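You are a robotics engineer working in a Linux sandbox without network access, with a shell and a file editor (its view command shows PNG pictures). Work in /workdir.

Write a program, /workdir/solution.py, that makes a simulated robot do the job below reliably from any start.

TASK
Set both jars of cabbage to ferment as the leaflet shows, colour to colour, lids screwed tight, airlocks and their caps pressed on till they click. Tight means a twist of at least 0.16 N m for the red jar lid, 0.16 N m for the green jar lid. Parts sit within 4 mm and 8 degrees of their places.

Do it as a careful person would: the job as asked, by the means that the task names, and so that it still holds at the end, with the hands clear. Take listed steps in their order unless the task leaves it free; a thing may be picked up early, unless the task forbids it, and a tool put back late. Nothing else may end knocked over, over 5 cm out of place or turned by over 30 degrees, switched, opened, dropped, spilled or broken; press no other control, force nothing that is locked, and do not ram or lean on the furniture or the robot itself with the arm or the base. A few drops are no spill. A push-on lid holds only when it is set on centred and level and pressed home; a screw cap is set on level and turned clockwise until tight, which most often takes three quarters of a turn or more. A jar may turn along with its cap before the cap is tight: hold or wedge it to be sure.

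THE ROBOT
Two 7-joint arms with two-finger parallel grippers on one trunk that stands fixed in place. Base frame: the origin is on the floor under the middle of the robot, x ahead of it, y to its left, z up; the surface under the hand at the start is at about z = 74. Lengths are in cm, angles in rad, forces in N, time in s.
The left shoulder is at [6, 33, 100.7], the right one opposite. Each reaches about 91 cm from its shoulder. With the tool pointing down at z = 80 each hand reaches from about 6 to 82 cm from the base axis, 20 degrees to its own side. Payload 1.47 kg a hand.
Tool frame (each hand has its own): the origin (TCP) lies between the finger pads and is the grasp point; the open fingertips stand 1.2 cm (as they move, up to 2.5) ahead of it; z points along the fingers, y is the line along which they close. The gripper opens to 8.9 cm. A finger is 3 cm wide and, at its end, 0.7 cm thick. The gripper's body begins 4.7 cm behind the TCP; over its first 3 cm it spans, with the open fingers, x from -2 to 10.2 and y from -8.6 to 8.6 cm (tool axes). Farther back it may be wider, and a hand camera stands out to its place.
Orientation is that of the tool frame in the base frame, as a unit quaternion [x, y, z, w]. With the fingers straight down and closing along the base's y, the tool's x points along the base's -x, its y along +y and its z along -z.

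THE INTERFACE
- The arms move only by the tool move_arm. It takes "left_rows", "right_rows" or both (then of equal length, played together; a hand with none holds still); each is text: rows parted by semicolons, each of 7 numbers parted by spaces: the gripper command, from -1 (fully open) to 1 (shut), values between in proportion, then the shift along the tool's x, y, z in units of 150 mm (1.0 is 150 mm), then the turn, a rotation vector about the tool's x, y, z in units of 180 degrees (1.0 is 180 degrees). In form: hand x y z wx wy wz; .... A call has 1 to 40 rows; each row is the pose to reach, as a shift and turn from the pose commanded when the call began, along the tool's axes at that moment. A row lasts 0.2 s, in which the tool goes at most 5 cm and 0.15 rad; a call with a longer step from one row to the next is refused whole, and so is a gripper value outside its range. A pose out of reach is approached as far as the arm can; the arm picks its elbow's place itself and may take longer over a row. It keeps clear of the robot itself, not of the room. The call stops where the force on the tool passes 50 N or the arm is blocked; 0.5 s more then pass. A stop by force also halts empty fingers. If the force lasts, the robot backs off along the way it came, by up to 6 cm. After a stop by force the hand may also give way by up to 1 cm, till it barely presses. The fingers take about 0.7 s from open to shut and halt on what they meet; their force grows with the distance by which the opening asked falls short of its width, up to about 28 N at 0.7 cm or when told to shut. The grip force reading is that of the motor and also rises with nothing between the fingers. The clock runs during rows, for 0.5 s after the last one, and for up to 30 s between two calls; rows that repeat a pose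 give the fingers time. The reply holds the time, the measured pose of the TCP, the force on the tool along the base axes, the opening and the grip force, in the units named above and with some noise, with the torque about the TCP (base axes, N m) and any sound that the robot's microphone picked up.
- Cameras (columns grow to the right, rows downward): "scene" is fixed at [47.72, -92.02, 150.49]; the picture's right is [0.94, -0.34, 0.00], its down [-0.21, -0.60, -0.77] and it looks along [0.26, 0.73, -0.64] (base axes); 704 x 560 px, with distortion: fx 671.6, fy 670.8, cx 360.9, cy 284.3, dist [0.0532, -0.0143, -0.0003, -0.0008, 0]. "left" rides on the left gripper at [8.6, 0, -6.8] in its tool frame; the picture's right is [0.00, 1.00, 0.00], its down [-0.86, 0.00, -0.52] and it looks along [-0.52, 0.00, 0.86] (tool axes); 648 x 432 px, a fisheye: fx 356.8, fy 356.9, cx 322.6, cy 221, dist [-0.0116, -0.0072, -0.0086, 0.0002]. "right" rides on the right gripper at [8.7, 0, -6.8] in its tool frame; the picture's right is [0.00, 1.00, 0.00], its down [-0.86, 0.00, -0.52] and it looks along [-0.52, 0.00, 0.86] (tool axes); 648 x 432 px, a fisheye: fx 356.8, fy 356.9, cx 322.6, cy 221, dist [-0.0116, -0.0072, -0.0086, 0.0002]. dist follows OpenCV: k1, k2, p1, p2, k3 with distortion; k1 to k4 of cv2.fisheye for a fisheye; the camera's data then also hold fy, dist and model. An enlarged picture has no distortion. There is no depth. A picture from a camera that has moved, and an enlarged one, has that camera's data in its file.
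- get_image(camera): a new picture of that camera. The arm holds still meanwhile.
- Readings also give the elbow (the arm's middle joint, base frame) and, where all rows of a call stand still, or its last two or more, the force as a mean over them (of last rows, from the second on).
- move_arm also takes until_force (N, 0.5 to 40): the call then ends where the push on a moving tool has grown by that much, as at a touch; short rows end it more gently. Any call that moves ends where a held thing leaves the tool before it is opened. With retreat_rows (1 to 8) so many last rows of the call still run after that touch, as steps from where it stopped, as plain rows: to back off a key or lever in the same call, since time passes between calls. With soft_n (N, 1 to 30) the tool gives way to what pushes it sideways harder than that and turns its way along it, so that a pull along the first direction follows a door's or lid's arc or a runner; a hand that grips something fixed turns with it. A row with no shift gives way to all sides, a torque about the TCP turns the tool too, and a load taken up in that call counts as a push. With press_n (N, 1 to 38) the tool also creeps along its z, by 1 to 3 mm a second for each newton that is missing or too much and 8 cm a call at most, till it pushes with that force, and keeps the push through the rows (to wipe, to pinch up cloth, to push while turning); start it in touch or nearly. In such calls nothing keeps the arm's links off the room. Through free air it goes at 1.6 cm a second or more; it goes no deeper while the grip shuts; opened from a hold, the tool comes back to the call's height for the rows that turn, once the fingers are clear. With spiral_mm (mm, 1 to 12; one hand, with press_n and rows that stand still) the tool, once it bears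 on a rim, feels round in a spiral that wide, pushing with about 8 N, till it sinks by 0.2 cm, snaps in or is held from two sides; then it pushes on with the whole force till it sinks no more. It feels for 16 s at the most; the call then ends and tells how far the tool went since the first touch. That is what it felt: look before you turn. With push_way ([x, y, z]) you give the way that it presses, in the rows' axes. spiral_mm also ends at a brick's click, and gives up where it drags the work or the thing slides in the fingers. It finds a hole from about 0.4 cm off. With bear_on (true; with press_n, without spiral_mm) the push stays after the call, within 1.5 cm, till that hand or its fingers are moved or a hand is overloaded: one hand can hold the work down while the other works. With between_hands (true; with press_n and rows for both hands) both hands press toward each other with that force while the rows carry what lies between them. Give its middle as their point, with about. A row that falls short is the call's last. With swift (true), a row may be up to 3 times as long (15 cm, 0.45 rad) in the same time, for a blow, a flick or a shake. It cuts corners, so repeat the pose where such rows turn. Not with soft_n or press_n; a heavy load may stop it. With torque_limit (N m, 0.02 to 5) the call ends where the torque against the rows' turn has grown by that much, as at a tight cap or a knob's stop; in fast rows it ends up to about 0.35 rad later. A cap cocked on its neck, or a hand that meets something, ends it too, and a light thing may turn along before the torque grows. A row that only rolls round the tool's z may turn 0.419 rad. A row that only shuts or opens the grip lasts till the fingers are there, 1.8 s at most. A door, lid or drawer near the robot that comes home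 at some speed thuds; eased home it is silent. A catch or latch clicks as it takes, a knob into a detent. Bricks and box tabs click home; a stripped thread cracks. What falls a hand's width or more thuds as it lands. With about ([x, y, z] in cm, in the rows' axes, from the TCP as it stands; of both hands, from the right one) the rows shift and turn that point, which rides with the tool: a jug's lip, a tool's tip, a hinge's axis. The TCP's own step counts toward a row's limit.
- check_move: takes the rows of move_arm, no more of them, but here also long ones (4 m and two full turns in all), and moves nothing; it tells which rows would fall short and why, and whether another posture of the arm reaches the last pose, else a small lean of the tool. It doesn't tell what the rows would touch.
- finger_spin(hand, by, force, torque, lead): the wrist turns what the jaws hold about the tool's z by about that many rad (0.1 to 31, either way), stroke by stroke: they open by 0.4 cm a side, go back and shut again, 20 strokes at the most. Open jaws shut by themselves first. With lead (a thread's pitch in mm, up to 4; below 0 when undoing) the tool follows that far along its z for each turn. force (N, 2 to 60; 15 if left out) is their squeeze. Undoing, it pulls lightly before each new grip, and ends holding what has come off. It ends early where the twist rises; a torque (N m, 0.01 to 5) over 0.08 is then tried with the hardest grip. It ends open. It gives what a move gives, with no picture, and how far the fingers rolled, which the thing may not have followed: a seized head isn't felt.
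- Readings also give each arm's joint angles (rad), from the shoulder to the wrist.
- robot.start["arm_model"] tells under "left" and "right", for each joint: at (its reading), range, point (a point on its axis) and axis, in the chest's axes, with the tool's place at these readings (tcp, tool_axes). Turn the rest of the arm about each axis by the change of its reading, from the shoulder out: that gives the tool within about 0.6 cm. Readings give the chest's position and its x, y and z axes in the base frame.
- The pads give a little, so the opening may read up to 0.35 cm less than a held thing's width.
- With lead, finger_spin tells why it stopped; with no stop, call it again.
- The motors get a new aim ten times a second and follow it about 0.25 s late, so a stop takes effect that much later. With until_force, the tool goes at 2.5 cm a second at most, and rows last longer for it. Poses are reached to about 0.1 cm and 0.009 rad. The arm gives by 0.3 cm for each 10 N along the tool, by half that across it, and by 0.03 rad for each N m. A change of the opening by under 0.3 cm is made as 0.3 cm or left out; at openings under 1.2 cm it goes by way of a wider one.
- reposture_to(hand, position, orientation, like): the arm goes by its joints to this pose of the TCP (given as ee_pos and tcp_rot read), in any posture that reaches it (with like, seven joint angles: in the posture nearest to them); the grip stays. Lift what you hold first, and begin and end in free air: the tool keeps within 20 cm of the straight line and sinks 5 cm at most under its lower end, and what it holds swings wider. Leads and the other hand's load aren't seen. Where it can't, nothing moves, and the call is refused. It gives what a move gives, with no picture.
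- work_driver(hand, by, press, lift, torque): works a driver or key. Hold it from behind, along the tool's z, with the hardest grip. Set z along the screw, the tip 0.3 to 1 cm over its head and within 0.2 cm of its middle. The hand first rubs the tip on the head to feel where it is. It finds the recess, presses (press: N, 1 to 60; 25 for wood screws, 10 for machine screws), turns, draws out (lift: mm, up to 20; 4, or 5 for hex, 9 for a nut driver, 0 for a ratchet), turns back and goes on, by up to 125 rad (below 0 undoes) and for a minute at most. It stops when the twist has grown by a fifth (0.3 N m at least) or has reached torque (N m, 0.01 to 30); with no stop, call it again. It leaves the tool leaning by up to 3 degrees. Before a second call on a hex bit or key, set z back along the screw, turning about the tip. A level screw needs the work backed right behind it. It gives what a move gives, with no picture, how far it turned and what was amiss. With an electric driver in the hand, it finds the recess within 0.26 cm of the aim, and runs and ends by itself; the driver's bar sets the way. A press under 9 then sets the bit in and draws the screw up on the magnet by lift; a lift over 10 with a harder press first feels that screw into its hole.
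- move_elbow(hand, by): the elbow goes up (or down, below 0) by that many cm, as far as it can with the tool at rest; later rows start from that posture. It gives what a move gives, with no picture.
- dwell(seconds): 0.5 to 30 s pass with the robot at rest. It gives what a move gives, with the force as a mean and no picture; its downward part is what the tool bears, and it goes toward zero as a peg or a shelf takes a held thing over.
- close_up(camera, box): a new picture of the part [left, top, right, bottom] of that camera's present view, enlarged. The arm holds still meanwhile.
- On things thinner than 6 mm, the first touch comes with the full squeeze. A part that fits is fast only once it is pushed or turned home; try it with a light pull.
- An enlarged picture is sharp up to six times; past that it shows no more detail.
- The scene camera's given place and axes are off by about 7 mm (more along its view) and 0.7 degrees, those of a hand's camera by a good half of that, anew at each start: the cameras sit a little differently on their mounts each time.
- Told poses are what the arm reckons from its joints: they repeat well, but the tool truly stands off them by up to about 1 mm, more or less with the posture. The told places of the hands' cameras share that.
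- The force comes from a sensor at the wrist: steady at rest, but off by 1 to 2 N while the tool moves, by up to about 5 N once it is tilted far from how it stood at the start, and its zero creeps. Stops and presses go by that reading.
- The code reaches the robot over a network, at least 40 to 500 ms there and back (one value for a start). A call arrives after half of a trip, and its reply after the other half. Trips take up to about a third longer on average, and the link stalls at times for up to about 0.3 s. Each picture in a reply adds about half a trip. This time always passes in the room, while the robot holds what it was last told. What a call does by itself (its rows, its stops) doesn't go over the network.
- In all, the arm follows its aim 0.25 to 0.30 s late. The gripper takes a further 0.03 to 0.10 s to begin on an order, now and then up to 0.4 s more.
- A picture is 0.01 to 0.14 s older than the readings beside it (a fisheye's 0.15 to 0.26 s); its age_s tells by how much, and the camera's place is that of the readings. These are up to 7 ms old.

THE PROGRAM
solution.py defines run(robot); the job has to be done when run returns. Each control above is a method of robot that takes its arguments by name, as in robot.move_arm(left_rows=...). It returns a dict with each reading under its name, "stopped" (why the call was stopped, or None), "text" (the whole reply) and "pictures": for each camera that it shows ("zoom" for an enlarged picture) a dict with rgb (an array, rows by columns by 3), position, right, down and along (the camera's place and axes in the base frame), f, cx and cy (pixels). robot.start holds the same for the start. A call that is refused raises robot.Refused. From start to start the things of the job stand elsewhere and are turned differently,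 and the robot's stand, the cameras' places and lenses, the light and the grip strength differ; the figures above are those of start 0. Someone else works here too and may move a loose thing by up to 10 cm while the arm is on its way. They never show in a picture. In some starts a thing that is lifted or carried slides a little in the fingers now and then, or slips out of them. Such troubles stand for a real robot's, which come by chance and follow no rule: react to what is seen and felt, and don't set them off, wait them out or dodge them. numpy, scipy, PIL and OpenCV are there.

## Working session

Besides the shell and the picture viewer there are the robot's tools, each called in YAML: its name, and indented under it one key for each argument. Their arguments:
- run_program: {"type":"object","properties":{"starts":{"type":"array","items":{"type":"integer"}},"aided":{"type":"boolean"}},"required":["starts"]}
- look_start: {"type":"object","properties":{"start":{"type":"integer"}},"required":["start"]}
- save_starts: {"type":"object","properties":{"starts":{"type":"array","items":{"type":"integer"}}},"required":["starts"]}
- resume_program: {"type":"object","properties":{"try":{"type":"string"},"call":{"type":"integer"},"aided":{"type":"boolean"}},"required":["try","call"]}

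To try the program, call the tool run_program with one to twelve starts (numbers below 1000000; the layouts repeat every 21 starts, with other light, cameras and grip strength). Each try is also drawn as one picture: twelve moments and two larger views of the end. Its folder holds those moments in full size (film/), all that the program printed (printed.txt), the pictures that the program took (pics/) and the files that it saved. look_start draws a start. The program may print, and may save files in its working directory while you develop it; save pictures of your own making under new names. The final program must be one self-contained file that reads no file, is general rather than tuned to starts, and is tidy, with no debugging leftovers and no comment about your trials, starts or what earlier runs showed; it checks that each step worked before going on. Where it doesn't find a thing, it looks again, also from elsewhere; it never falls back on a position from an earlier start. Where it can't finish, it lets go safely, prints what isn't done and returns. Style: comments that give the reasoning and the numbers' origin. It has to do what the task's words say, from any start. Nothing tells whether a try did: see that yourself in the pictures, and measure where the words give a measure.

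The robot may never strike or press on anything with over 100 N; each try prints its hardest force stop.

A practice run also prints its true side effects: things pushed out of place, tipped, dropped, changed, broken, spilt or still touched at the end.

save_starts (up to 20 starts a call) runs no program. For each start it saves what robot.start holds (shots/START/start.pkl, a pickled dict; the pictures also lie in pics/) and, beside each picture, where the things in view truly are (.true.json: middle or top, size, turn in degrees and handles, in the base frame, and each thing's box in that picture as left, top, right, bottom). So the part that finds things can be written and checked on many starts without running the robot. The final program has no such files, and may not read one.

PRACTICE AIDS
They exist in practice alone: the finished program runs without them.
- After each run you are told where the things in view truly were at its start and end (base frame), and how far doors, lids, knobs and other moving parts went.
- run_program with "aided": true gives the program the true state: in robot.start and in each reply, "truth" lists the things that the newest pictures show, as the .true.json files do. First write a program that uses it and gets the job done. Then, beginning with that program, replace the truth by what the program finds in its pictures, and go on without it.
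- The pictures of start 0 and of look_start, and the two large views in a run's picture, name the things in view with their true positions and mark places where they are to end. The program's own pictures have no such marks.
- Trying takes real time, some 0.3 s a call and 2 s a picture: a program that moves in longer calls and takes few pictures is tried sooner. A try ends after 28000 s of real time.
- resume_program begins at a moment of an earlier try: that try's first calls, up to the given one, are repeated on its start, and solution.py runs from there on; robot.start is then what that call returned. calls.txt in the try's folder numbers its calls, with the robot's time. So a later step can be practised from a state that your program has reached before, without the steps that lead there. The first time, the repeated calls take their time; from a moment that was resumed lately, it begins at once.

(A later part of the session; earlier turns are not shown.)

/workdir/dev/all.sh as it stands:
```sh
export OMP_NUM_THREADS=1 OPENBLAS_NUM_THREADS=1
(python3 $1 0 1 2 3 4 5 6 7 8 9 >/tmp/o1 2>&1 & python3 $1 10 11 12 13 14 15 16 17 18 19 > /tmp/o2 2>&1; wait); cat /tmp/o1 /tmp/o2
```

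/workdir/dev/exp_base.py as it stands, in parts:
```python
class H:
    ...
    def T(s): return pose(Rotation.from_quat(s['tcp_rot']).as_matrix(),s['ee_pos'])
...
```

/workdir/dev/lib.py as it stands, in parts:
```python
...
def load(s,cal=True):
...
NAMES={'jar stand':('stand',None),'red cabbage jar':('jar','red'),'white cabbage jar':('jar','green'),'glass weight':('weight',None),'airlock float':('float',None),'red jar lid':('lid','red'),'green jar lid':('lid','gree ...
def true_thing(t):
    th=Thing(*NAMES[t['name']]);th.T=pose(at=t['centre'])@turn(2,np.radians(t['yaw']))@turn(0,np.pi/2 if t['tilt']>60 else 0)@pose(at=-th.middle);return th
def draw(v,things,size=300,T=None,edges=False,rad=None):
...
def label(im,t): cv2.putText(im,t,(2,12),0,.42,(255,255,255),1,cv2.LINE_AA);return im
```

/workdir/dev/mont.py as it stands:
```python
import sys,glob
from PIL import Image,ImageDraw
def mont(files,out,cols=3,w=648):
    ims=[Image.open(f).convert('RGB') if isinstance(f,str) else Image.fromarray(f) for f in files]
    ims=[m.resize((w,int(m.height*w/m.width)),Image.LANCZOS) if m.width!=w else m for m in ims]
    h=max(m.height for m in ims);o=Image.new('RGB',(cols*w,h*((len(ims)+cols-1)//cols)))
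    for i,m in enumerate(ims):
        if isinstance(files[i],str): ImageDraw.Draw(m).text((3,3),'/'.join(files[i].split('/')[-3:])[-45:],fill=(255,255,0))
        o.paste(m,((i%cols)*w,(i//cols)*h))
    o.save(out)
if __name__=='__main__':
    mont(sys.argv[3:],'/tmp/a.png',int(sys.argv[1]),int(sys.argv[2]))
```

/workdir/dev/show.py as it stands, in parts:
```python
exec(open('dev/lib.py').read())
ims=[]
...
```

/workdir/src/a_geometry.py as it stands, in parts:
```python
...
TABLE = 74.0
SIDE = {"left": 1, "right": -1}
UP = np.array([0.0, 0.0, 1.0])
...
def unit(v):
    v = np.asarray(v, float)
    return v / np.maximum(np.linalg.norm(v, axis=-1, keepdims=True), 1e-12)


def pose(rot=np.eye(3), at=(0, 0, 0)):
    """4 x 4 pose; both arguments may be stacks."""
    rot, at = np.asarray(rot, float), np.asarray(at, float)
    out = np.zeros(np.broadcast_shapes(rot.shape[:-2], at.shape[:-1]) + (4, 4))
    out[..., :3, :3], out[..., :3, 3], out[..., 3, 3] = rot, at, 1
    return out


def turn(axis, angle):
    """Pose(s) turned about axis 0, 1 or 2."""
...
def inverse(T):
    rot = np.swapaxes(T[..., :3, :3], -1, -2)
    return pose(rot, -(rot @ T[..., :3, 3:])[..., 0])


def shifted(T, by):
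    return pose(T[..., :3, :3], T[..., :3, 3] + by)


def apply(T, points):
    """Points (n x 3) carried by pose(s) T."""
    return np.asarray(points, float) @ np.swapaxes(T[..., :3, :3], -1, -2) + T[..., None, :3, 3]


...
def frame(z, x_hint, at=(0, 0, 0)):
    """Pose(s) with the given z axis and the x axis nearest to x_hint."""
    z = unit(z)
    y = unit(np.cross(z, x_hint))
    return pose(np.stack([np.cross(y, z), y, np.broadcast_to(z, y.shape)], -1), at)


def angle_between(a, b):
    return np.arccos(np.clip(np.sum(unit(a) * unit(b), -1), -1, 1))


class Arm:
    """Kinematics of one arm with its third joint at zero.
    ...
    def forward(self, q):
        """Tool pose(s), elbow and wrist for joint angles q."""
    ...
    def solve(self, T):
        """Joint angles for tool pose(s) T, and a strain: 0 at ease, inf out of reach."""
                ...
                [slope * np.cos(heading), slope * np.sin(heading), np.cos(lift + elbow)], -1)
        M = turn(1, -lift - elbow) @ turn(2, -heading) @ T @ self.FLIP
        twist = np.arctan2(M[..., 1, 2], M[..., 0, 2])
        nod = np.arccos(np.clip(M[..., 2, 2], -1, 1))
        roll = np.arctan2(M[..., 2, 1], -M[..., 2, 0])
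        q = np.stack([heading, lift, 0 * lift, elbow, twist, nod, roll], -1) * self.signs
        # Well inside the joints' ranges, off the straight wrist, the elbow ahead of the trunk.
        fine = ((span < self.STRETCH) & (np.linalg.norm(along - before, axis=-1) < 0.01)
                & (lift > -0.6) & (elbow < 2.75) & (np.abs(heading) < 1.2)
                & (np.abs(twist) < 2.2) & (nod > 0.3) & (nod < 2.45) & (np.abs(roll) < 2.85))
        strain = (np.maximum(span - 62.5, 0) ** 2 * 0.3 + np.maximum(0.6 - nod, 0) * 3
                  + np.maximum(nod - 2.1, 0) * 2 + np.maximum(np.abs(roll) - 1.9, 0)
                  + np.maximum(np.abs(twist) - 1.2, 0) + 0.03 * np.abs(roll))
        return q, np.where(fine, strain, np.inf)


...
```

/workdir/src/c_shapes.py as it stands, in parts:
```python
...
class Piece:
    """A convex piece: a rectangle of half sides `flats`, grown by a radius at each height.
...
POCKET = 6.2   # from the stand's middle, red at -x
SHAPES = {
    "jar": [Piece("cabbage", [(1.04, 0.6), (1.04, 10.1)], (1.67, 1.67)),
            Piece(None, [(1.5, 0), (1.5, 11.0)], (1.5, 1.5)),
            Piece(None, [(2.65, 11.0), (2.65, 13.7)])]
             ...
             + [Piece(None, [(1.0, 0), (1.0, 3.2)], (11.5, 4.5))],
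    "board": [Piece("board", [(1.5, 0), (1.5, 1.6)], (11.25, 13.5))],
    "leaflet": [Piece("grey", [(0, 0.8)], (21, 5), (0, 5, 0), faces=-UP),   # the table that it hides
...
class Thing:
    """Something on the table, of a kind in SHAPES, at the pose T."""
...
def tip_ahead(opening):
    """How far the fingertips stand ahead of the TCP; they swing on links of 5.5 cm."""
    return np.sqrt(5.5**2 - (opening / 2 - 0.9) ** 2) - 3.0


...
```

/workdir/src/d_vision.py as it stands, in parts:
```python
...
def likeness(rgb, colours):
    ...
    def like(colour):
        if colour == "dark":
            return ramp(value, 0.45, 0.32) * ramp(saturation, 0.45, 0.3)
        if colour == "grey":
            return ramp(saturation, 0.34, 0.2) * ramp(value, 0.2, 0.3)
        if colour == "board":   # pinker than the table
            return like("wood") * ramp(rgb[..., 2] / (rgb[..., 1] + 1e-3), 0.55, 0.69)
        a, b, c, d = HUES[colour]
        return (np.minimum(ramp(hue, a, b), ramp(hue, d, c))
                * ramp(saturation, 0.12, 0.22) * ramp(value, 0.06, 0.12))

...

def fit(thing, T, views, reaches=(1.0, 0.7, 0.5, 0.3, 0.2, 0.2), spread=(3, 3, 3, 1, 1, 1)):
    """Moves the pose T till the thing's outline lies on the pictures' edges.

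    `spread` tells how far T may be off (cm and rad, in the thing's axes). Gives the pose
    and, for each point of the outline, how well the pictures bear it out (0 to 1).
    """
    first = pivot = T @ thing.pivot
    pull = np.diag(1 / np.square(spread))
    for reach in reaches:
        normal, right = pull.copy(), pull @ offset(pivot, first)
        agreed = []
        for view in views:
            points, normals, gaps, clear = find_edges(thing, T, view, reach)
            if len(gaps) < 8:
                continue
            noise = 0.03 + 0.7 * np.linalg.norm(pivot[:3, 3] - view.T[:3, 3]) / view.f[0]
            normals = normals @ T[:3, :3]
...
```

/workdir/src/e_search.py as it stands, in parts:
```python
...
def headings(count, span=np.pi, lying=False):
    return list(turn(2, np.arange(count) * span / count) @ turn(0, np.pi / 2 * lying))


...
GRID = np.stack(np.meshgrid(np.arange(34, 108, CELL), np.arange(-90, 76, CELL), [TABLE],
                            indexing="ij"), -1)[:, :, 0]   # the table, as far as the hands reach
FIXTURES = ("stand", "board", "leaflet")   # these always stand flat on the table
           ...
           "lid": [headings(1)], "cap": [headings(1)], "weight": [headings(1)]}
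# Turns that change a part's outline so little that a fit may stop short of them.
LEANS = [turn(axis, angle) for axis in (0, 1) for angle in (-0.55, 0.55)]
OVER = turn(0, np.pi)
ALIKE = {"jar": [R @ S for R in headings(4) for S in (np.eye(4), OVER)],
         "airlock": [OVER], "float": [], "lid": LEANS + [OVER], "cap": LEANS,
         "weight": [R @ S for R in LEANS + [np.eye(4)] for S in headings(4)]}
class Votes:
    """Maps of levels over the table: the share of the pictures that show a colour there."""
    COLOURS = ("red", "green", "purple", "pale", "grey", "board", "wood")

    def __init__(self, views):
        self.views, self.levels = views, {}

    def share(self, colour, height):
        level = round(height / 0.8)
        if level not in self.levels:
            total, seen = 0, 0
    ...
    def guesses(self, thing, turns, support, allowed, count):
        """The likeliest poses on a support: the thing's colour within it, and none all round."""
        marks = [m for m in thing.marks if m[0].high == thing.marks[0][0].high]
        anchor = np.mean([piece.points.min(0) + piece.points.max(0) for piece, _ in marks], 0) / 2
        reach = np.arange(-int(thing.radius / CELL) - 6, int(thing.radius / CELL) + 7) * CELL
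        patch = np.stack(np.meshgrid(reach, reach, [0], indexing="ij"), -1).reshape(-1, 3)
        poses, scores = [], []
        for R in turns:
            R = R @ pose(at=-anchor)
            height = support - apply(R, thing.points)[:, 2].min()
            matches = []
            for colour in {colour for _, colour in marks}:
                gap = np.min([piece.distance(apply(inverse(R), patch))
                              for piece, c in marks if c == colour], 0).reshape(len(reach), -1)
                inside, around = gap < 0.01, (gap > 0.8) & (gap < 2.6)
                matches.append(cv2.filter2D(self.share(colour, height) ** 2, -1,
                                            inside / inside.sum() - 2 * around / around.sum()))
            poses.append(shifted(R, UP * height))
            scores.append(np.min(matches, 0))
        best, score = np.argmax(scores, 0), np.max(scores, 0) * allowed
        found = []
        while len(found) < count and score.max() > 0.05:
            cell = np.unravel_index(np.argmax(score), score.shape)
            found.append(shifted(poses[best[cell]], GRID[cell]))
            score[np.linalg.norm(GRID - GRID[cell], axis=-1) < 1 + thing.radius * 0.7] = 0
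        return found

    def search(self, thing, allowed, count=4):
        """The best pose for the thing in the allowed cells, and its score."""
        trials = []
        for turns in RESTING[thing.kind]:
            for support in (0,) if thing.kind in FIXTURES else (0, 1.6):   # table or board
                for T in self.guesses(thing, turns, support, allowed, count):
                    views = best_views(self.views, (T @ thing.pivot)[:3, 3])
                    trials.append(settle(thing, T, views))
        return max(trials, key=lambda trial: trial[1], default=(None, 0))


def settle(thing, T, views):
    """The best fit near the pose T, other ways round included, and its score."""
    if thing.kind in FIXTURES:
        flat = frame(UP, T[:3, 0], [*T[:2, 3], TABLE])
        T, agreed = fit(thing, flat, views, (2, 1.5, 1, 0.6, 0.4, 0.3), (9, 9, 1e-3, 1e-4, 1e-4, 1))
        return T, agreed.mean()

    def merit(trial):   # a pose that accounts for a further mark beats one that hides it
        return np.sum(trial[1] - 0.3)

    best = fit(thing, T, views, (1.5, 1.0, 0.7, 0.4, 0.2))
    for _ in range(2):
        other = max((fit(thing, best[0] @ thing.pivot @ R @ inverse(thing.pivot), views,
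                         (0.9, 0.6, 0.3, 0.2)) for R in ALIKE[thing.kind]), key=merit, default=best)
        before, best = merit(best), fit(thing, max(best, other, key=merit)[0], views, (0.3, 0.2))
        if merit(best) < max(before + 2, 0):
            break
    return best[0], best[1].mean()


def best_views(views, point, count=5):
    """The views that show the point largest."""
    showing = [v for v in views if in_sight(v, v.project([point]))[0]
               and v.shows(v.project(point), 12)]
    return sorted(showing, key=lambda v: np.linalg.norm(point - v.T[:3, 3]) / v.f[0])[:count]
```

```bash
cd /workdir && python3 - <<'E'
import re
p='src/e_search.py';s=open(p).read()
s=s.replace("""                gap = np.min([piece.distance(apply(inverse(R), patch))
                              for piece, c in marks if c == colour], 0).reshape(len(reach), -1)
                inside, around = gap < 0.01, (gap > 0.8) & (gap < 2.6)
                matches.append(cv2.filter2D(self.share(colour, height) ** 2, -1,
                                            inside / inside.sum() - 2 * around / around.sum()))
""","""                local = apply(inverse(R), patch)
                gap = np.min([piece.distance(local) for piece, c in marks if c == colour], 0)
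                inside, around = gap < 0.01, (gap > 0.8) & (gap < 2.6)
                if thing.kind == "leaflet":   # it hides the table behind it as well
                    around &= local[:, 1] < 2
                kernel = (inside / inside.sum() - 2 * around / around.sum()).reshape(len(reach), -1)
                matches.append(cv2.filter2D(self.share(colour, height) ** 2, -1, kernel))
""")
open(p,'w').write(s)
p='src/a_geometry.py';s=open(p).read()
s=s.replace("(np.abs(heading) < 1.2)","(q[..., 0] > -0.7) & (q[..., 0] < 1.05)")
open(p,'w').write(s)
E
cat > src/f_world.py <<'E'


# ------------------------------------------------------------------- world

def hand_spheres(opening, width=None):
    """The gripper with its camera as spheres (x, y, z, radius) in the tool frame.

    Fingers that are about to close to `width` are given the length that they will then have.
    """
    tip, inner = tip_ahead(opening if width is None else width), opening / 2
    knuckle = (0, 4.45 + 0.355 * opening, tip - 7.5, 1.5)
    half = ([(x, inner + y, tip, 0) for x in (-1.5, 1.5) for y in (0, 0.65)]
            + [(x, inner + 0.33, tip - z, 0.33) for x in (-1.2, 0, 1.2) for z in (0.33, 1.3, 2.6, 4)]
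            + [(0, inner + 0.7, tip - z, 0.7) for z in (2.0, 3.3)]
            + list(np.linspace((0, inner + 1.2, tip - 4.7, 1.1), knuckle, 4))
            + [(x, y, -6.0, 1.6) for x in (-0.7, 1.7) for y in (1.2, 3.7)]
            + [(0, 5, -8, 1.7), (0.3, 2.3, -8.5, 3.3), (0, 2, -12.5, 4.1)])
    middle = [(-4, 0, -9.2, 2), (-4, 0, -11.2, 2), (9.3, 0, -8, 2.8), (6.2, 0, -10.7, 2),
              (0, 0, -17, 5), (0, 0, -21, 5.4), (0, 0, -25.5, 5.4)]
    return np.vstack([half, np.multiply(half, [1, -1, 1, 1]), middle])


class World:
    """What is known to stand on the table, and how much room it leaves."""

    def __init__(self):
        self.things, self.clutter = [], None

    def known(self, without=()):
        return [thing for thing in self.things if thing.T is not None and thing not in without]

    def map_clutter(self, votes):
        """Whatever else hides the table, up to the level at which wood is seen past it."""
        taken = np.ones(GRID.shape[:2], bool)
        for thing in self.known():
            taken &= thing.distance((GRID + UP * 1.5).reshape(-1, 3)).reshape(taken.shape) > 2.5
        layers = []
        for height in np.arange(6) * 3.2:
            taken = taken & (votes.share("other", height) > 0.8)
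            layers += [ndimage.binary_opening(taken, np.ones((7, 7)))[::2, ::2]] * 3
        taken = np.stack(layers + [np.zeros_like(layers[0])] * 10, -1)
        self.clutter = ndimage.distance_transform_edt(~taken) - 0.5 if taken.any() else None

    def distance(self, points, without=()):
        flat = points.reshape(-1, 3)
        gap = flat[:, 2] - TABLE
        if self.clutter is not None:
            gap = np.minimum(gap, ndimage.map_coordinates(
                self.clutter, (flat - GRID[0, 0]).T, order=1, cval=99.0))
        x, y, z = flat.T.copy()
        for thing in self.known(without):
            corners = apply(thing.T, thing.points)
            low, high = corners.min(0) - 8, corners.max(0) + 8   # the largest sphere and a margin
            near = np.flatnonzero((z < high[2]) & (y > low[1]) & (y < high[1])
                                  & (x > low[0]) & (x < high[0]))
            gap[near] = np.minimum(gap[near], thing.distance(flat[near]))
        return gap.reshape(points.shape[:-1])

    def gaps(self, arm, q, spheres, without=()):
        """The room left by each sphere of the hand, the wrist and the forearm, for postures q."""
        tool, elbow, wrist = arm.forward(q)
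        forearm = np.stack([wrist + (elbow - wrist) * part for part in (0, 0.2, 0.4)], -2)
        gap = self.distance(np.concatenate([apply(tool, spheres[..., :3]), forearm], -2), without)
        gap[..., :-3] -= spheres[..., 3]
        gap[..., -3:] -= 7
        return gap

    def unclaimed(self, thing):
        """The cells in which the thing may be: away from others that look the same."""
        free = np.ones(GRID.shape[:2], bool)
        for other in self.known([thing]):
            if other.marks[0][1] == thing.marks[0][1] and other.kind != "stand":
                level = GRID.reshape(-1, 3) + UP * (min(other.centre[2], other.T[2, 3] + 3) - TABLE)
                free &= other.distance(level).reshape(free.shape) > 0.5
        return free
E
cat > src/g_plan.py <<'E'


# ---------------------------------------------------------------- planning

OPEN = 8.88
ORDER = ("jar", "weight", "lid", "airlock", "float", "cap")   # the leaflet's steps
# For each part: what it goes on, the height of its foot over that thing's foot when the
# hand lets go, and how far it has then gone in past the rim.
Seat = namedtuple("Seat", "base height depth")
SEATS = {"jar": Seat("stand", 1.2, 2.0), "weight": Seat("jar", 10.3, 3.4),
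         "lid": Seat("jar", 12.7, 1.0), "airlock": Seat("lid", 1.65, 1.0),
         "float": Seat("airlock", 4.9, 2.2), "cap": Seat("airlock", 6.15, 0.95)}
# Grips across a part's axis: its turn about that axis in degrees, its width between the
# pads, the height of the fingertips over its foot, and a cost.
GRIPS = {"jar": [(spin, 7.0 if spin % 90 else 6.0, low, 0.15 * (low - 4.5) + 1.5 * (spin % 90 > 0))
                 for spin in (0, 45, 90, 135) for low in (4.5, 6.0, 7.6)],
         "weight": [(0, 0.8, 1.5, 0), (0, 4.4, 0.25, 1), (90, 4.4, 0.25, 1)],
         "lid": [(0, 5.95, 0.4, 0)], "cap": [(0, 3.8, 0.3, 0)],
         "airlock": [(0, 3.2, 2.7, 0), (0, 3.2, 3.9, 0.1)],
         "float": [(0, 2.2, 2.5, 0), (0, 2.2, 0.6, 0.2)]}
REGRASP = 3.0   # the cost of setting a part down on the way


class Holds:
    """All ways of holding a part: the tool's poses in the part's frame, with their data."""

    def __init__(self, thing):
        rows = []
        over = thing.pivot @ OVER @ inverse(thing.pivot)
        for (spin, width, low, cost), lean in product(GRIPS[thing.kind], np.arange(-6, 7) * np.pi / 12):
            # Leaning pads get their lowest corner onto the axis, but on a slim part they
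            # must end short of its far side, or it could not be taken off the table lying.
            past = 1.5 + 0.7 * abs(np.sin(2 * lean))
            if thing.kind == "airlock" or (thing.kind == "float" and low < 2):
                past = width / 2 - 0.3
            tip = (np.sign(lean) * (past - 1.5 * np.cos(lean)), 0, low + 1.5 * abs(np.sin(lean)))
            tool = (turn(2, np.radians(spin)) @ pose(at=tip) @ turn(1, -lean) @ OVER
                    @ pose(at=(0, 0, -tip_ahead(width))))
            # Only an upright tool fits in a jar's neck or can turn a lid.
            final = {"weight": lean == 0 and width < 1, "lid": lean == 0, "float": low > 2}
            rows.append((tool, width, cost + 0.3 * abs(lean), final.get(thing.kind, True)))
            if width > 1:
                rows.append((over @ tool, width, cost + 0.8, thing.kind not in final))
        if thing.kind == "airlock":   # end to end, for one that lies across the arm's reach
            rows += [(pose(at=thing.middle) @ turn(0, side * np.pi / 2)
                      @ pose(at=(x, 0, 0.8 - tip_ahead(7.1))), 7.1, 1.5, False)
                     for side in (1, -1) for x in (-0.6, 0, 0.6)]
        self.tool, self.width, self.cost, self.final = map(np.array, zip(*rows))
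        self.opening = np.minimum(self.width + np.where(self.width > 1, 1.6, 0.8), OPEN)
        self.spheres = np.array(list(map(hand_spheres, self.opening, self.width)))
        # How far the tool has to draw back for the fingertips to clear the part.
        self.back = tip_ahead(self.width) - apply(inverse(self.tool), thing.points)[..., 2].min(1)
        gaps = thing.distance(apply(self.tool, self.spheres[..., :3]).reshape(-1, 3))
        self.cost[np.any(gaps.reshape(len(rows), -1) < self.spheres[..., 3] + 0.2, 1)] = np.inf


def equal_turns(kind):
    """Turns about a part's axis that leave it as it is (labels and handles count)."""
    return np.array(headings(2 if kind in ("jar", "weight") else 24, 2 * np.pi))


Move = namedtuple("Move", "hand grasp hold width opening back ends final")


class Planner:
    """Chooses the hand and the hold for a part, with stops on a board if no one hold will do."""

    def __init__(self, world, hands, thing, without=()):
        self.world, self.hands, self.thing = world, hands, thing
        self.without = (thing, *without)
        self.holds = Holds(thing)

    def effort(self, hand, tools, spheres, back, lift, without=()):
        """Cost of tool poses from which the hand can both draw back and rise."""
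        cost = np.where((np.abs(tools[:, 2, 1]) < 0.7) & (tools[:, 2, 2] < 0.3)
                        & (apply(tools, [(9.3, 0, -8)])[:, 0, 2] > TABLE + 3),
                        np.abs(tools[:, 2, 1]), np.inf)
        for shift in (0, -tools[:, :3, 2] * back[:, None], UP * lift):
            moved = shifted(tools, shift)
            alive = np.flatnonzero(np.isfinite(cost))
            q, strain = hand.arm.solve(moved[alive])
            cost[alive] += strain / 3
            q, alive = q[np.isfinite(strain)], alive[np.isfinite(strain)]
            for first in range(0, len(alive), 3000):
                some = slice(first, first + 3000)
                gaps = self.world.gaps(hand.arm, q[some], spheres(alive[some]), self.without + without)
                crowding = np.sum(np.maximum(1.2 - gaps, 0) ** 2, 1)
                cost[alive[some]] += np.where(gaps.min(1) > 0.12, 0.08 * crowding, np.inf)
        return cost

    def table(self, poses, wanted, lift=3.0, spare=2.5, without=()):
        """Cost, by pose, hand and hold, of holding the part there; and its best equal turn."""
        turns, holds = equal_turns(self.thing.kind), self.holds
        cost = np.full((len(poses), *wanted.shape, len(turns)), np.inf)
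        for h, hand in enumerate(self.hands):
            p, g, t = np.array(list(product(range(len(poses)), np.flatnonzero(wanted[h]),
                                            range(len(turns)))), int).reshape(-1, 3).T
            cost[p, h, g, t] = holds.cost[g] / 2 + self.effort(
                hand, poses[p] @ turns[t] @ holds.tool[g], lambda k: holds.spheres[g[k]],
                holds.back[g] + spare, lift, without)
        return cost.min(-1), cost.argmin(-1)

    def rests(self):
        """Poses in which the part could be left on the near part of a board."""
        thing = self.thing
        spins = {grip[0] for grip in GRIPS[thing.kind]}
        ways = headings(8 if thing.kind in ("jar", "weight") else 1) + [
            R @ turn(2, np.radians(spin)) for R in headings(12, 2 * np.pi, True) for spin in spins]
        ways = np.array(ways) @ inverse(thing.pivot)
        ways[:, 2, 3] -= apply(ways, thing.points)[..., 2].min(1)
        poses = [shifted(ways, spot) for board in self.world.known() if board.kind == "board"
                 for spot in apply(board.T, list(product((-7.5, 0, 7.5), (-9, -3, 3, 9), [1.6])))
                 if spot[0] < board.T[0, 3] + 5]   # the far part has a hole
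        poses = np.reshape(poses, (-1, 4, 4))
        points = apply(poses, thing.points[::5])
        points[..., 2] = TABLE + 3
        boards = tuple(other for other in self.world.things if other.kind == "board")
        return poses[self.world.distance(points, (thing, *boards)).min(1, initial=9) > 2.5]

    def first_move(self, goals, base=None):
        """The first move on the cheapest way to one of the goals, or None.

        With a base the goals are the part's seat on it, otherwise places to leave it.
        """
        thing, holds = self.thing, self.holds
        every = np.tile(np.isfinite(holds.cost), (len(self.hands), 1))
        (take,), (spin,) = self.table(thing.T[None], every)
        if base is None:
            leave = self.table(goals, np.isfinite(take))[0]
        else:
            leave = self.table(goals, every & holds.final, SEATS[thing.kind].depth + 1.5, 1.2,
                               (base,) if thing.kind == "weight" else ())[0]
        put = leave.min(0, initial=np.inf)
        total, ends = take + put, goals
        if np.isfinite(take.min() + put.min()) and total.min() > take.min() + put.min() + REGRASP:
            rests = self.rests()
            detour = REGRASP + 0.02 * np.linalg.norm(rests[:, :2, 3] - goals[0, :2, 3], axis=1)
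            if thing.kind not in ("jar", "airlock"):   # on their rims these may roll
                detour += 3 * (rests[:, 2, 2] < 0.5)
            likely = [cost < np.sort(cost, None)[min(16, cost.size - 1)] for cost in (take, put)]
            for wanted in (likely[0] | likely[1], every):
                there, onward = self.table(rests, wanted)[0], put
                for _ in range(3):   # enough to right a part that lies upside down
                    by_way = there + (detour + np.min(there + onward, (1, 2)))[:, None, None]
                    onward = np.minimum(put, by_way.min(0, initial=np.inf))
                if np.min(take + onward) < total.min():
                    total, ends, leave = take + onward, rests, by_way
                if np.isfinite(total.min()):
                    break
        if not np.isfinite(total.min()):
            return None
        h, g = np.unravel_index(np.argmin(total), total.shape)
        final = ends is goals and base is not None
        self.total = total.min()
        grasp = thing.T @ equal_turns(thing.kind)[spin[h, g]] @ holds.tool[g]
        return Move(self.hands[h], grasp, holds.tool[g], holds.width[g], holds.opening[g],
                    holds.back[g], ends if final else ends[[np.argmin(leave[:, h, g])]], final)
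E
sed -i '1s/.*/import time\nfrom collections import namedtuple\nfrom itertools import product/' src/a_geometry.py
python3 - <<'E'
p='/workdir/src/d_vision.py';s=open(p).read()
s=s.replace("""        if colour == "board":""","""        if colour == "other":
            return 1 - like("wood")
        if colour == "board":""")
open(p,'w').write(s)
p='/workdir/src/e_search.py';s=open(p).read()
s=s.replace('"board", "wood")','"board", "other")')
s+='''

def at_rest(thing, T):
    """The pose T, made exact where it is near to standing or lying flat on the table or a board.

    A round part is also turned about its axis till its x axis is level.
    """
    z, x = T[:3, 2], T[:3, 0]
    centre = (T @ thing.pivot)[:3, 3]
    standing, lying = abs(z[2]) > np.cos(0.14), abs(z[2]) < 0.05
    level = unit(np.cross(UP, z))
    if thing.kind not in ("jar", "weight") and not standing:
        x = level
    if standing or lying:
        if lying:   # a jar lies on a face or on a bevel
            roll = np.round(np.arctan2(x[2], x @ level) / (np.pi / 4)) * np.pi / 4
        flat = (frame(z * UP, x, centre) if standing else
                frame(z * (1 - UP), level * np.cos(roll) + UP * np.sin(roll), centre))
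        flat = flat @ inverse(thing.pivot)
        lowest = apply(flat, thing.points)[:, 2].min()
        for support in (TABLE, TABLE + 1.6):
            if abs(lowest - support) < 0.35:
                return shifted(flat, UP * (support - lowest))
    return frame(z, x, centre) @ inverse(thing.pivot)
'''
open(p,'w').write(s)
E
cat > dev/det.py <<'E'
exec(open('dev/lib.py').read())
for s in map(int,sys.argv[1:]):
    V,tr=load(s);S=[v for v in V if not v.thing];t0=time.time();vo=Votes(S);row=[];W=World()
    TT=[(true_thing(t),t) for t in tr if t['name'] in NAMES]
    for kc in [('stand',None),('board',None),('board',None),('leaflet',None)]+[(k,c if k not in('weight','float') else None) for k in('jar','lid','airlock','cap','weight','float') for c in CABBAGE]:
        th=Thing(*kc);ts=[t for x,t in TT if (x.kind,x.colour)==kc]
        th.T,sc=vo.search(th,W.unclaimed(th))
        if th.T is None: row.append(f'{th}:NONE');continue
        W.things.append(th);t=min(ts,key=lambda t:np.linalg.norm(th.centre-t['centre']))
        cu=[v for v in V if v.thing and np.linalg.norm(np.subtract(v.thing['centre'],t['centre']))<1]
        if cu and th.kind not in FIXTURES: T,sc=settle(th,th.T,cu);th.T=at_rest(th,T)
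        e=np.linalg.norm(th.centre-t['centre']);dt=np.degrees(angle_between(th.T[:3,2],UP))-t['tilt']
        if e>.3 or abs(dt)>4 or th.kind=='leaflet' or sc<.55: row.append((kc[1] or ' ')[0].strip()+kc[0][:2].upper()+f':{sc*100:.0f}'+('X' if e>2 else (f'e{e:.1f}' if e>.3 else '')+(f't{dt:.0f}' if abs(dt)>4 else '')))
    W.map_clutter(vo)
    print(s,f'{time.time()-t0:.1f}',*row)
    pickle.dump(([(w.kind,w.colour,w.T) for w in W.things],W.clutter),open(f'data/{s}.things','wb'))
E
bash dev/all.sh dev/det.py
```

```text
0 17.4 LE:69 rJA:55 gJA:47e0.5
1 14.6 LE:68 gJA:56e0.5t8
2 16.0 LE:68 rJA:39e0.6t8
3 17.5 LE:65
4 15.9 LE:69 rJA:51e0.8t9
5 14.5 LE:69 gJA:54
6 15.8 LE:68 gJA:54e0.4
7 16.2 LE:62 rJA:57e0.3 gJA:54e0.3 WE:0X
8 17.0 BO:58e0.3 LE:73
9 18.8 LE:70
10 18.1 LE:74 rJA:26X
11 18.7 LE:75 gJA:38e0.9
12 16.2 LE:71
13 17.1 BO:54 LE:68 gJA:54
14 16.2 BO:46 LE:65
15 16.5 LE:69 rJA:46e0.4
16 17.0 LE:70 rJA:54 gJA:78e0.4
17 15.7 LE:74 rJA:38X
18 16.1 LE:71 rJA:35e0.7t9
19 16.8 BO:50 LE:71
```

```bash
cd /workdir && cat > dev/show.py <<'E'
exec(open('dev/lib.py').read())
ims=[]
for a in sys.argv[1:]:
    s,n=a.split(':');V,tr=load(int(s));S=[v for v in V if not v.thing]
    k=int(n[-1]) if n[-1].isdigit() else 0;t=[t for t in tr if t['name'].endswith(n.rstrip('01'))][k];th=true_thing(t);c=np.array(t['centre'])
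    cu=[v for v in V if v.thing and np.linalg.norm(np.subtract(v.thing['centre'],t['centre']))<1];vs=(cu+best_views(S,c,3))[:3]
    T,ag=max([fit(th,pose(at=c)@turn(2,k*np.pi/2)@pose(at=-c)@th.T@turn(2,r),vs,(.4,.3,.2),(.05,.05,.05,.01,.01,.3)) for k in range(4) for r in (0,.78,1.57,-.78)],key=lambda r:np.sum(r[1]-.3));print(a,ag.mean(),apply(T,[th.middle])[0]-c)
    th.T=T;ims+=[label(draw(v,th,320,edges=True),a) for v in vs]
mont(ims,'/tmp/a.png',6,320)
E
python3 dev/show.py "4:red cabbage jar" "17:red cabbage jar" "18:red cabbage jar" "11:white cabbage jar" "10:red cabbage jar" "1:white cabbage jar"
```

```text
4:red cabbage jar 0.5919071581719112 [-0.005 -0.009 -0.023]
17:red cabbage jar 0.3429043412640897 [-0.06   0.042 -0.014]
18:red cabbage jar 0.37695010698378095 [0.055 0.019 0.019]
11:white cabbage jar 0.680422149835745 [-0.127 -0.021  0.138]
10:red cabbage jar 0.6831920887103696 [-0.026 -0.049  0.051]
1:white cabbage jar 0.4754740255902404 [0.065 0.038 0.032]
```

View /tmp/a.png

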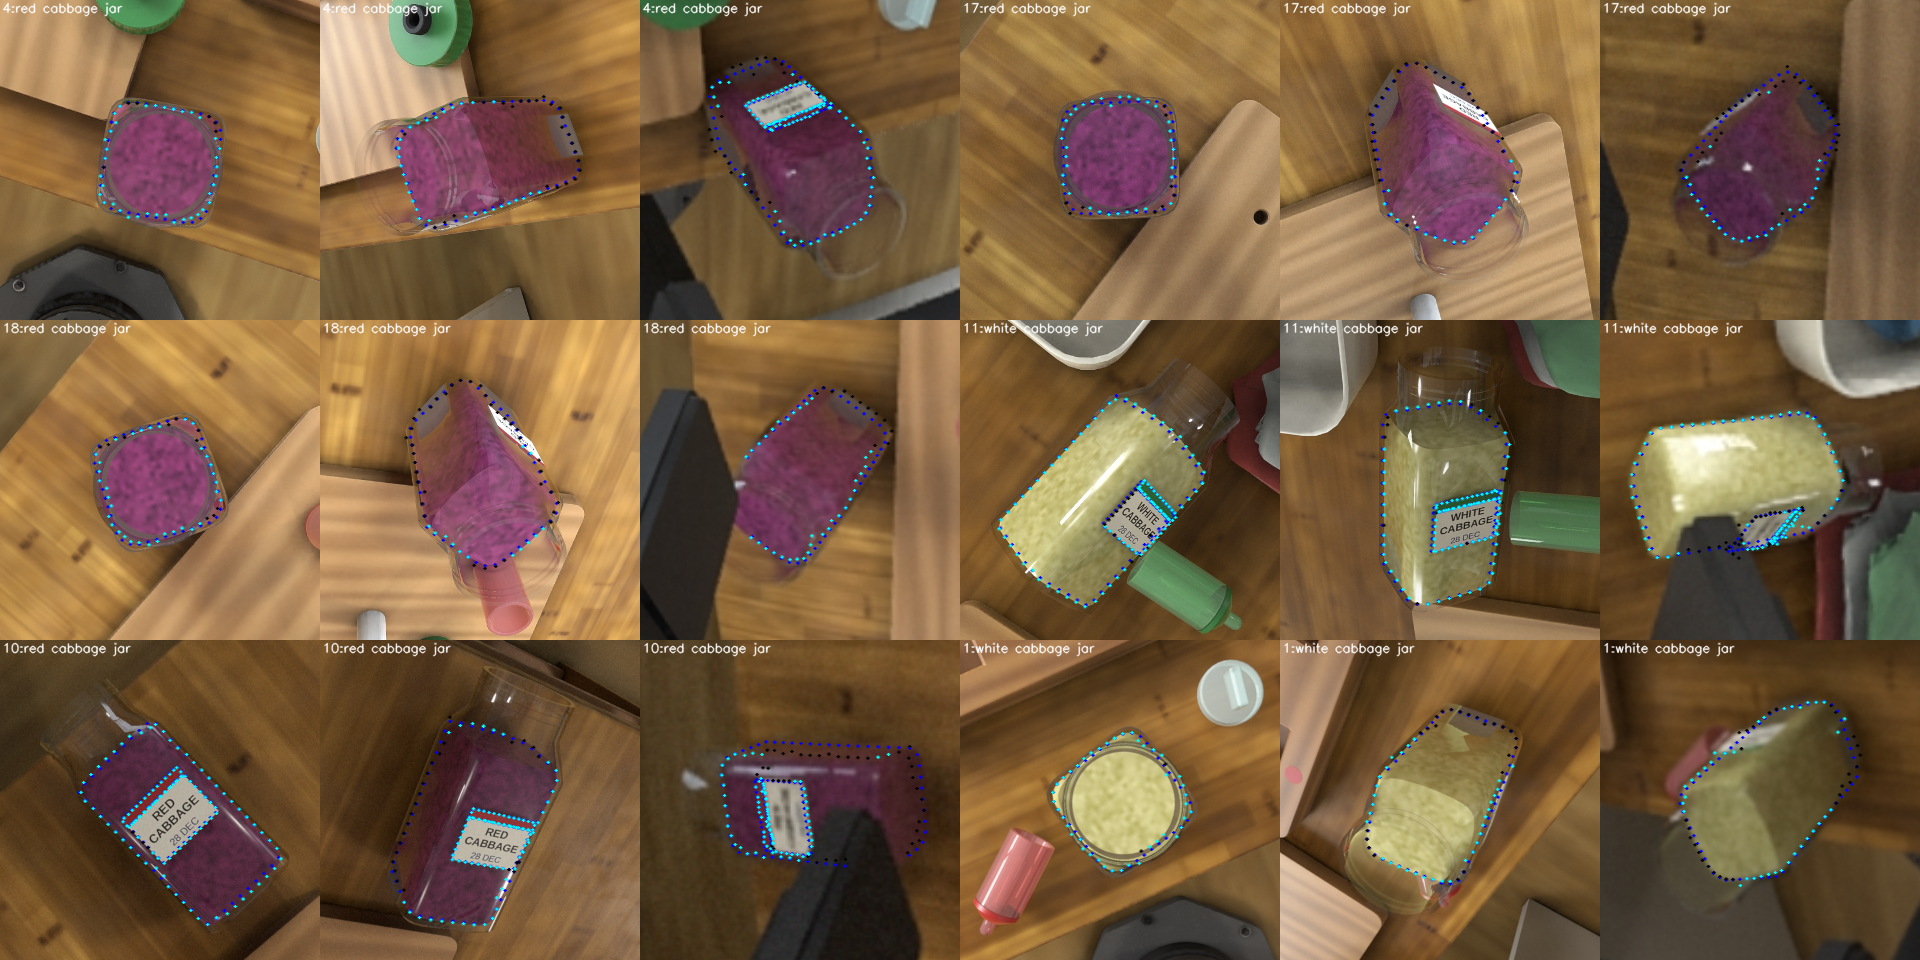

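```bash
cd /workdir && python3 - <<'E'
p='src/d_vision.py';s=open(p).read()
s=s.replace("""def fit(thing, T, views, reaches=(1.0, 0.7, 0.5, 0.3, 0.2, 0.2), spread=(3, 3, 3, 1, 1, 1)):""","""def fit(thing, T, views, reaches, spread=(3, 3, 3, 1, 1, 1), axes=np.eye(3)):""")
s=s.replace("""    `spread` tells how far T may be off (cm and rad, in the thing's axes). Gives the pose""","""    `spread` tells how far T may be off (cm and rad, along the given axes). Gives the pose""")
s=s.replace("""    pull = np.diag(1 / np.square(spread))
""","""    into = np.kron(np.eye(2), T[:3, :3].T @ axes)
    pull = into / np.square(spread) @ into.T
""")
open(p,'w').write(s)
p='src/c_shapes.py';s=open(p).read()
s=s.replace("""            Piece(None, [(1.5, 0), (1.5, 11.0)], (1.5, 1.5)),""","""            Piece("cabbage", [(1.04, 10.1)], (1.67, 1.67), faces=UP),
            Piece(None, [(1.7, 0), (1.7, 11.0)], (1.3, 1.3)),""")
open(p,'w').write(s)
p='src/e_search.py';s=open(p).read()
a=s.index('def settle(');b=s.index('def best_views');c=s.index('def at_rest')
s=s[:a]+'''def resting_poses(thing, T):
    """Poses near T in which the thing stands or lies flat on the table or on a board."""
    x, z, centre = T[:3, 0], T[:3, 2], (T @ thing.pivot)[:3, 3]
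    if abs(z[2]) > 0.9:
        flat = frame(z * UP, x, centre)
    elif abs(z[2]) < 0.25:
        level = unit(np.cross(UP, z))
        roll = np.round(np.arctan2(x[2], x @ level) / (np.pi / 4)) * np.pi / 4   # face or bevel
        flat = frame(z * (1 - UP), level * np.cos(roll) + UP * np.sin(roll), centre)
    else:
        return []
    flat = flat @ inverse(thing.pivot)
    lowest = apply(flat, thing.points)[:, 2].min()
    return [shifted(flat, UP * (top - lowest)) for top in (TABLE, TABLE + BOARD)
            if abs(top - lowest) < 1.1]


def settle(thing, T, views):
    """The best fit near the pose T, other ways round included, and its score."""
    if thing.kind in FIXTURES:
        flat = frame(UP, T[:3, 0], [*T[:2, 3], TABLE])
        T, agreed = fit(thing, flat, views, (2, 1.5, 1, 0.6, 0.4, 0.3), SLIDING)
        return T, agreed.mean()

    def merit(trial):   # a pose that accounts for a further mark beats one that hides it
        return np.sum(trial[1] - 0.25)

    best = fit(thing, T, views, (1.5, 1.0, 0.7, 0.4, 0.2))
    for _ in range(2):
        other = max((fit(thing, best[0] @ thing.pivot @ R @ inverse(thing.pivot), views,
                         (0.9, 0.6, 0.3, 0.2)) for R in ALIKE[thing.kind]), key=merit, default=best)
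        before, best = merit(best), fit(thing, max(best, other, key=merit)[0], views, (0.3, 0.2))
        if merit(best) < max(before + 2, 0):
            break
    # A flat pose has fewer ways to be wrong, so it wins if it fits nearly as well.
    for flat in resting_poses(thing, best[0]):
        trial = fit(thing, flat, views, (0.6, 0.4, 0.2, 0.2), SLIDING)
        if merit(trial) > 0.88 * merit(best):
            best = trial
    T = best[0]
    if thing.kind not in ("jar", "weight") and abs(T[2, 2]) < 0.9999:
        T = frame(T[:3, 2], np.cross(UP, T[:3, 2]), T[:3, 3])   # round: keep its x axis level
    return T, best[1].mean()


'''+s[b:c].rstrip()+'\n'
s=s.replace("(0, 1.6):   # table or board","(0, BOARD):")
s=s.replace('''# Turns that change''','''SLIDING = (9, 9, 1e-3, 1e-4, 1e-4, 1)   # the spread of a pose that stays flat on its support
# Turns that change''')
open(p,'w').write(s)
p='src/c_shapes.py';s=open(p).read()
s=s.replace("SHAPES = {","BOARD = 1.6   # a board's thickness\nSHAPES = {").replace("(1.5, 1.6)], (11.25","(1.5, BOARD)], (11.25")
open(p,'w').write(s)
p='src/g_plan.py';s=open(p).read()
s=s.replace("[1.6])))","[BOARD])))")
open(p,'w').write(s)
p='dev/det.py';s=open(p).read()
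s=s.replace("T,sc=settle(th,th.T,cu);th.T=at_rest(th,T)","th.T,sc=settle(th,th.T,cu)")
open(p,'w').write(s)
E
bash dev/all.sh dev/det.py
```

```text
0 18.6 LE:69 rJA:50 gJA:50e0.4t6
1 18.2 LE:68 gJA:52
2 17.9 LE:68 rJA:45e0.6t8
3 20.2 LE:65
4 18.8 LE:69 rJA:50e0.7t7
5 15.7 LE:69 rJA:52 gJA:50
6 17.6 LE:68 rJA:53 gJA:51
7 19.9 LE:62 rJA:51 gJA:49 WE:0X
8 19.9 BO:58e0.3 LE:73 rJA:51
9 21.6 LE:70 rJA:53
10 20.7 LE:74
11 21.9 LE:75 gJA:38e0.9
12 19.7 LE:71 rJA:54
13 21.2 BO:54 LE:68 gJA:50
14 18.4 BO:46 LE:65 rJA:53
15 18.3 LE:69 rJA:44
16 20.4 LE:70 rJA:51t5 gJA:78e0.4
17 18.9 LE:74 rJA:43e0.6t8 gJA:55
18 18.9 LE:71 rJA:43e0.7t11
19 20.9 BO:50 LE:71
```

```bash
cd /workdir && cat > dev/plan.py <<'E'
exec(open('dev/lib.py').read())
class FH:
    def __init__(s,h,st): s.name=h;s.arm=Arm(h,st)
def world(s):
    d=pickle.load(open(f'data/{s}.pkl','rb'));L,cl=pickle.load(open(f'data/{s}.things','rb'));W=World();W.things=[Thing(*l) for l in L];W.clutter=cl
    for t in d['truth']:
        if t['name'] not in NAMES or NAMES[t['name']][0] in FIXTURES: continue
        same=[w for w in W.things if (w.kind,w.colour)==NAMES[t['name']]];c=np.array(t['centre'])
        if min(np.linalg.norm(w.centre-c) for w in same)>.35:
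            w=max(same,key=lambda w:min(np.linalg.norm(w.centre-u['centre']) for u in d['truth'] if u['name']==t['name']))
            V,_=load(s);vs=[v for v in V if v.thing and np.linalg.norm(v.thing['centre']-c)<1];th=true_thing(t)
            w.T=max([fit(th,pose(at=c)@turn(2,k*np.pi/2)@pose(at=-c)@th.T@turn(2,r),vs,(.4,.3,.2),(.05,.05,.05,.001,.001,.3)) for k in range(4) for r in (0,np.pi/4,np.pi/2,-np.pi/4)],key=lambda r:np.sum(r[1]-.3))[0]
    return W,[FH(h,d['start']) for h in SIDE]
if __name__=='__main__':
  for s in map(int,sys.argv[1:]):
    W,hands=world(s);t0=time.time();done={};row=[]
    for kind in ORDER:
        for col in CABBAGE:
            base=W.things[0] if kind=='jar' else done[SEATS[kind].base,col]
            goal=base.T@pose(at=[(POCKET if col=='green' else -POCKET)*(kind=='jar'),0,SEATS[kind].height])
            th=min([w for w in W.things if w.kind==kind and w.colour in(None,col) and w not in done.values()],key=lambda w:np.linalg.norm(w.centre-goal[:3,3]))
            goals=goal@np.array(headings(12 if kind=='weight' else 1));txt=''
            for n in range(4):
                P=Planner(W,hands,th);m=P.first_move(goals,base)
                if m is None: txt+='NONE';break
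                txt+=f'{m.hand.name[0]}{np.degrees(np.arccos(-m.grasp[2,2])):.0f}/{np.degrees(np.arccos(-m.hold[2,2]))*(-1 if m.hold[2,0]<-.01 else 1):.0f}'+(f'w{m.width}' if m.width>6.5 else '')+(f'[{P.total:.0f}]' if n==0 and P.total>6 else '')
                th.T=m.ends[0]
                if m.final: break
            th.T=goal;done[kind,col]=th
            if txt[1:]!='0/0': row.append(col[0]+kind[0].upper()+':'+txt)
    print(s,f'{time.time()-t0:.0f}s',*row)
E
bash dev/all.sh dev/plan.py 2>&1 | grep -v Warn
```

```text
0 1s rL:r15/15l0/0 rA:l15/90w7.1[6]l45/45 gA:NONE rF:l15/15 rC:r15/15 gC:l30/30
1 1s gW:l15/15r0/0 gL:l15/15r0/0 rA:r30/60 gA:r15/-105 rF:l15/15 rC:r15/15 gC:l15/15
2 1s rW:r45/45[6]l0/0 gW:r43/60r0/0 gL:l15/15r0/0 rA:l15/105 gA:r15/90w7.1l45/-45 rC:r15/-15 gC:l15/15
3 2s rJ:l30/120[6]r45/45 gJ:l30/30w7.0 rL:l30/30l0/0 gL:l15/15r0/0 rA:l15/75 gA:r45/135[7]r45/45 rF:l15/15 gF:r15/15 rC:r6/-45 gC:l15/15
4 1s gJ:r30/120l45/45 rL:r5/-30r0/0 rA:l15/105 gA:r30/-60 rF:r15/15 rC:r15/15 gC:l30/30
5 1s rW:r29/0 rA:l15/105 gA:r30/-60 rF:l15/15 rC:r13/45 gC:r30/30
6 1s gJ:l15/15 rL:r15/15l0/0 rA:l15/105 gA:r15/-75 rC:l15/15 gC:l21/-60
7 1s rJ:l15/15 rL:l9/-15l0/0 rA:r45/-45 gA:r15/105 gF:r15/15 rC:r3/30 gC:l15/15
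8 1s gJ:r15/15 rW:l38/0 rL:r30/-30l0/0 rA:l15/90w7.1[6]r45/-45 gA:r0/-90 rF:l15/15 rC:l15/15 gC:l15/15
9 1s gJ:l15/15 gW:l37/15r0/0 rA:l15/90w7.1[6]l45/45 gA:r30/60 rF:l15/15 rC:r15/15 gC:l30/30
10 1s rJ:l0/90l0/0 rA:l15/90w7.1[6]l15/-75 gA:r15/-105 gF:r15/15 rC:r15/15 gC:r15/15
11 2s rJ:l30/60w7.0r15/15 gJ:r30/-120w7.0[9]r45/45w7.0 gL:r6/-30r0/0 rA:l45/-45 gA:r0/90 rF:l15/15 rC:l15/15
12 1s gW:r34/30r0/0 rA:l15/75 gA:r1/0 rF:l15/15 rC:r15/15 gC:r15/15
13 1s rJ:l29/60 gJ:r4/0 gL:l22/45r0/0 rA:l15/-75 gA:r30/60 rF:r15/15 rC:r15/15 gC:r15/-15
14 1s gJ:r15/105r45/-45 rA:l15/-105 gA:r15/-105 gF:r15/15 rC:r30/-30 gC:r15/15
15 2s gJ:r15/105l45/45 gW:r28/15r0/0 rL:r25/0 gL:l15/-15r0/0 rA:l30/120[7]l45/45 gA:NONE rF:l15/15 rC:r15/-15 gC:r15/-15
16 2s rJ:l5/0 gJ:r0/-90w7.0[8]r60/-30w7.0 rW:l45/-45l0/0 gW:l15/15r0/0 gL:r15/15r0/0 rA:l15/90w7.1r45/-45 gA:r15/105 rF:l15/15 rC:r8/-45 gC:l1/30
17 1s rW:NONE rL:r7/-30l0/0 rA:l15/90w7.1r45/-45 gA:r15/-75 rF:l15/15 rC:l15/15 gC:l20/15
18 2s rJ:l15/15 gJ:r30/120w7.0[9]r30/60w7.0 rW:NONE rL:r30/-30l0/0 rA:l15/15 gA:r15/90w7.1[6]l45/-45 rF:l15/15 rC:r15/15 gC:l15/15
19 1s gW:r44/-45r0/0 rL:r30/30l0/0 gL:l22/0 rA:l15/105 gA:NONE gF:r15/15 rC:l15/-15 gC:l15/15
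```

```bash
cd /workdir && cat > /tmp/t.py <<'E'
__name__='x';exec(open('dev/plan.py').read())
for s,kind,col in((0,'airlock','green'),(15,'airlock','green'),(19,'airlock','green'),(17,'weight',None),(18,'weight',None)):
    W,hands=world(s)
    for th in [w for w in W.things if (w.kind,w.colour)==(kind,col)]:
        P=Planner(W,hands,th);ev=np.tile(np.isfinite(P.holds.cost),(2,1));t=P.table(th.T[None],ev)[0]
        cl=W.clutter;W.clutter=None;t2=P.table(th.T[None],ev)[0];W.clutter=cl
        d=th.centre-hands[1].arm.shoulder
        print(s,th.centre,th.T[:3,2],t.min(),t2.min(),np.hypot(*d[:2]),np.degrees(angle_between(d*(1-UP),th.T[:3,2])),W.distance(th.centre[None]+UP*8,[th]),sorted((round(float(w.distance(th.centre[None])[0]),1),str(w)) for w in W.things if w is not th)[:2])
ims=[]
for s in (0,15,19,10,11,16):
    W,hands=world(s);h=(W.clutter<0).sum(-1);im=cv2.applyColorMap(np.uint8(h*14),cv2.COLORMAP_VIRIDIS)[...,::-1].copy()
    for w in W.things: im[w.distance((GRID[::2,::2]+UP*(1 if w.kind in FIXTURES else w.centre[2]-74)).reshape(-1,3)).reshape(h.shape)<.3]=(120,120,120) if w.kind in FIXTURES else (255,0,0)
    ims.append(cv2.resize(im[::-1,::-1],None,fx=3,fy=3,interpolation=0))
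mont(ims,'/tmp/a.png',3,498)
E
python3 /tmp/t.py 2>&1 | grep -v Warn
```

```text
0 [ 88.922 -54.352  75.597] [ 0.615  0.788 -0.   ] inf inf 85.6294330544193 66.47609342331461 [9.597] [(11.1, 'board'), (21.6, 'red cap')]
15 [ 87.276 -55.383  75.597] [ 0.067  0.998 -0.   ] inf inf 84.30496001942498 101.56381871751006 [9.597] [(12.3, 'board'), (13.3, 'green jar')]
19 [76.379 -1.607 75.597] [-0.954 -0.299  0.   ] 0.5309844296170891 0.5309844296170891 77.07606349771359 173.36139984504086 [9.561] [(7.1, 'stand'), (7.6, 'leaflet')]
17 [ 67.382 -28.278  77.101] [0. 0. 1.] 0.005628624777067142 0.005628624777067142 61.543391147416415 89.99677357380996 [8.252] [(1.5, 'board'), (6.0, 'float')]
17 [76.524 11.149 76.385] [-0.008 -0.556  0.831] inf inf 83.18611621745097 107.5675302915457 [9.386] [(1.8, 'board'), (5.4, 'leaflet')]
18 [51.217 -4.668 75.55 ] [0. 0. 1.] 0.016148025851782044 0.016148025851782044 53.35986888984595 89.99998534499355 [9.55] [(8.2, 'stand'), (10.5, 'green lid')]
18 [ 45.248 -24.755  75.55 ] [-0.  0.  1.] 0.0021503893665776657 0.0021503893665776657 40.10520551042452 90.0000320015612 [8.729] [(3.6, 'board'), (7.9, 'red lid')]
```

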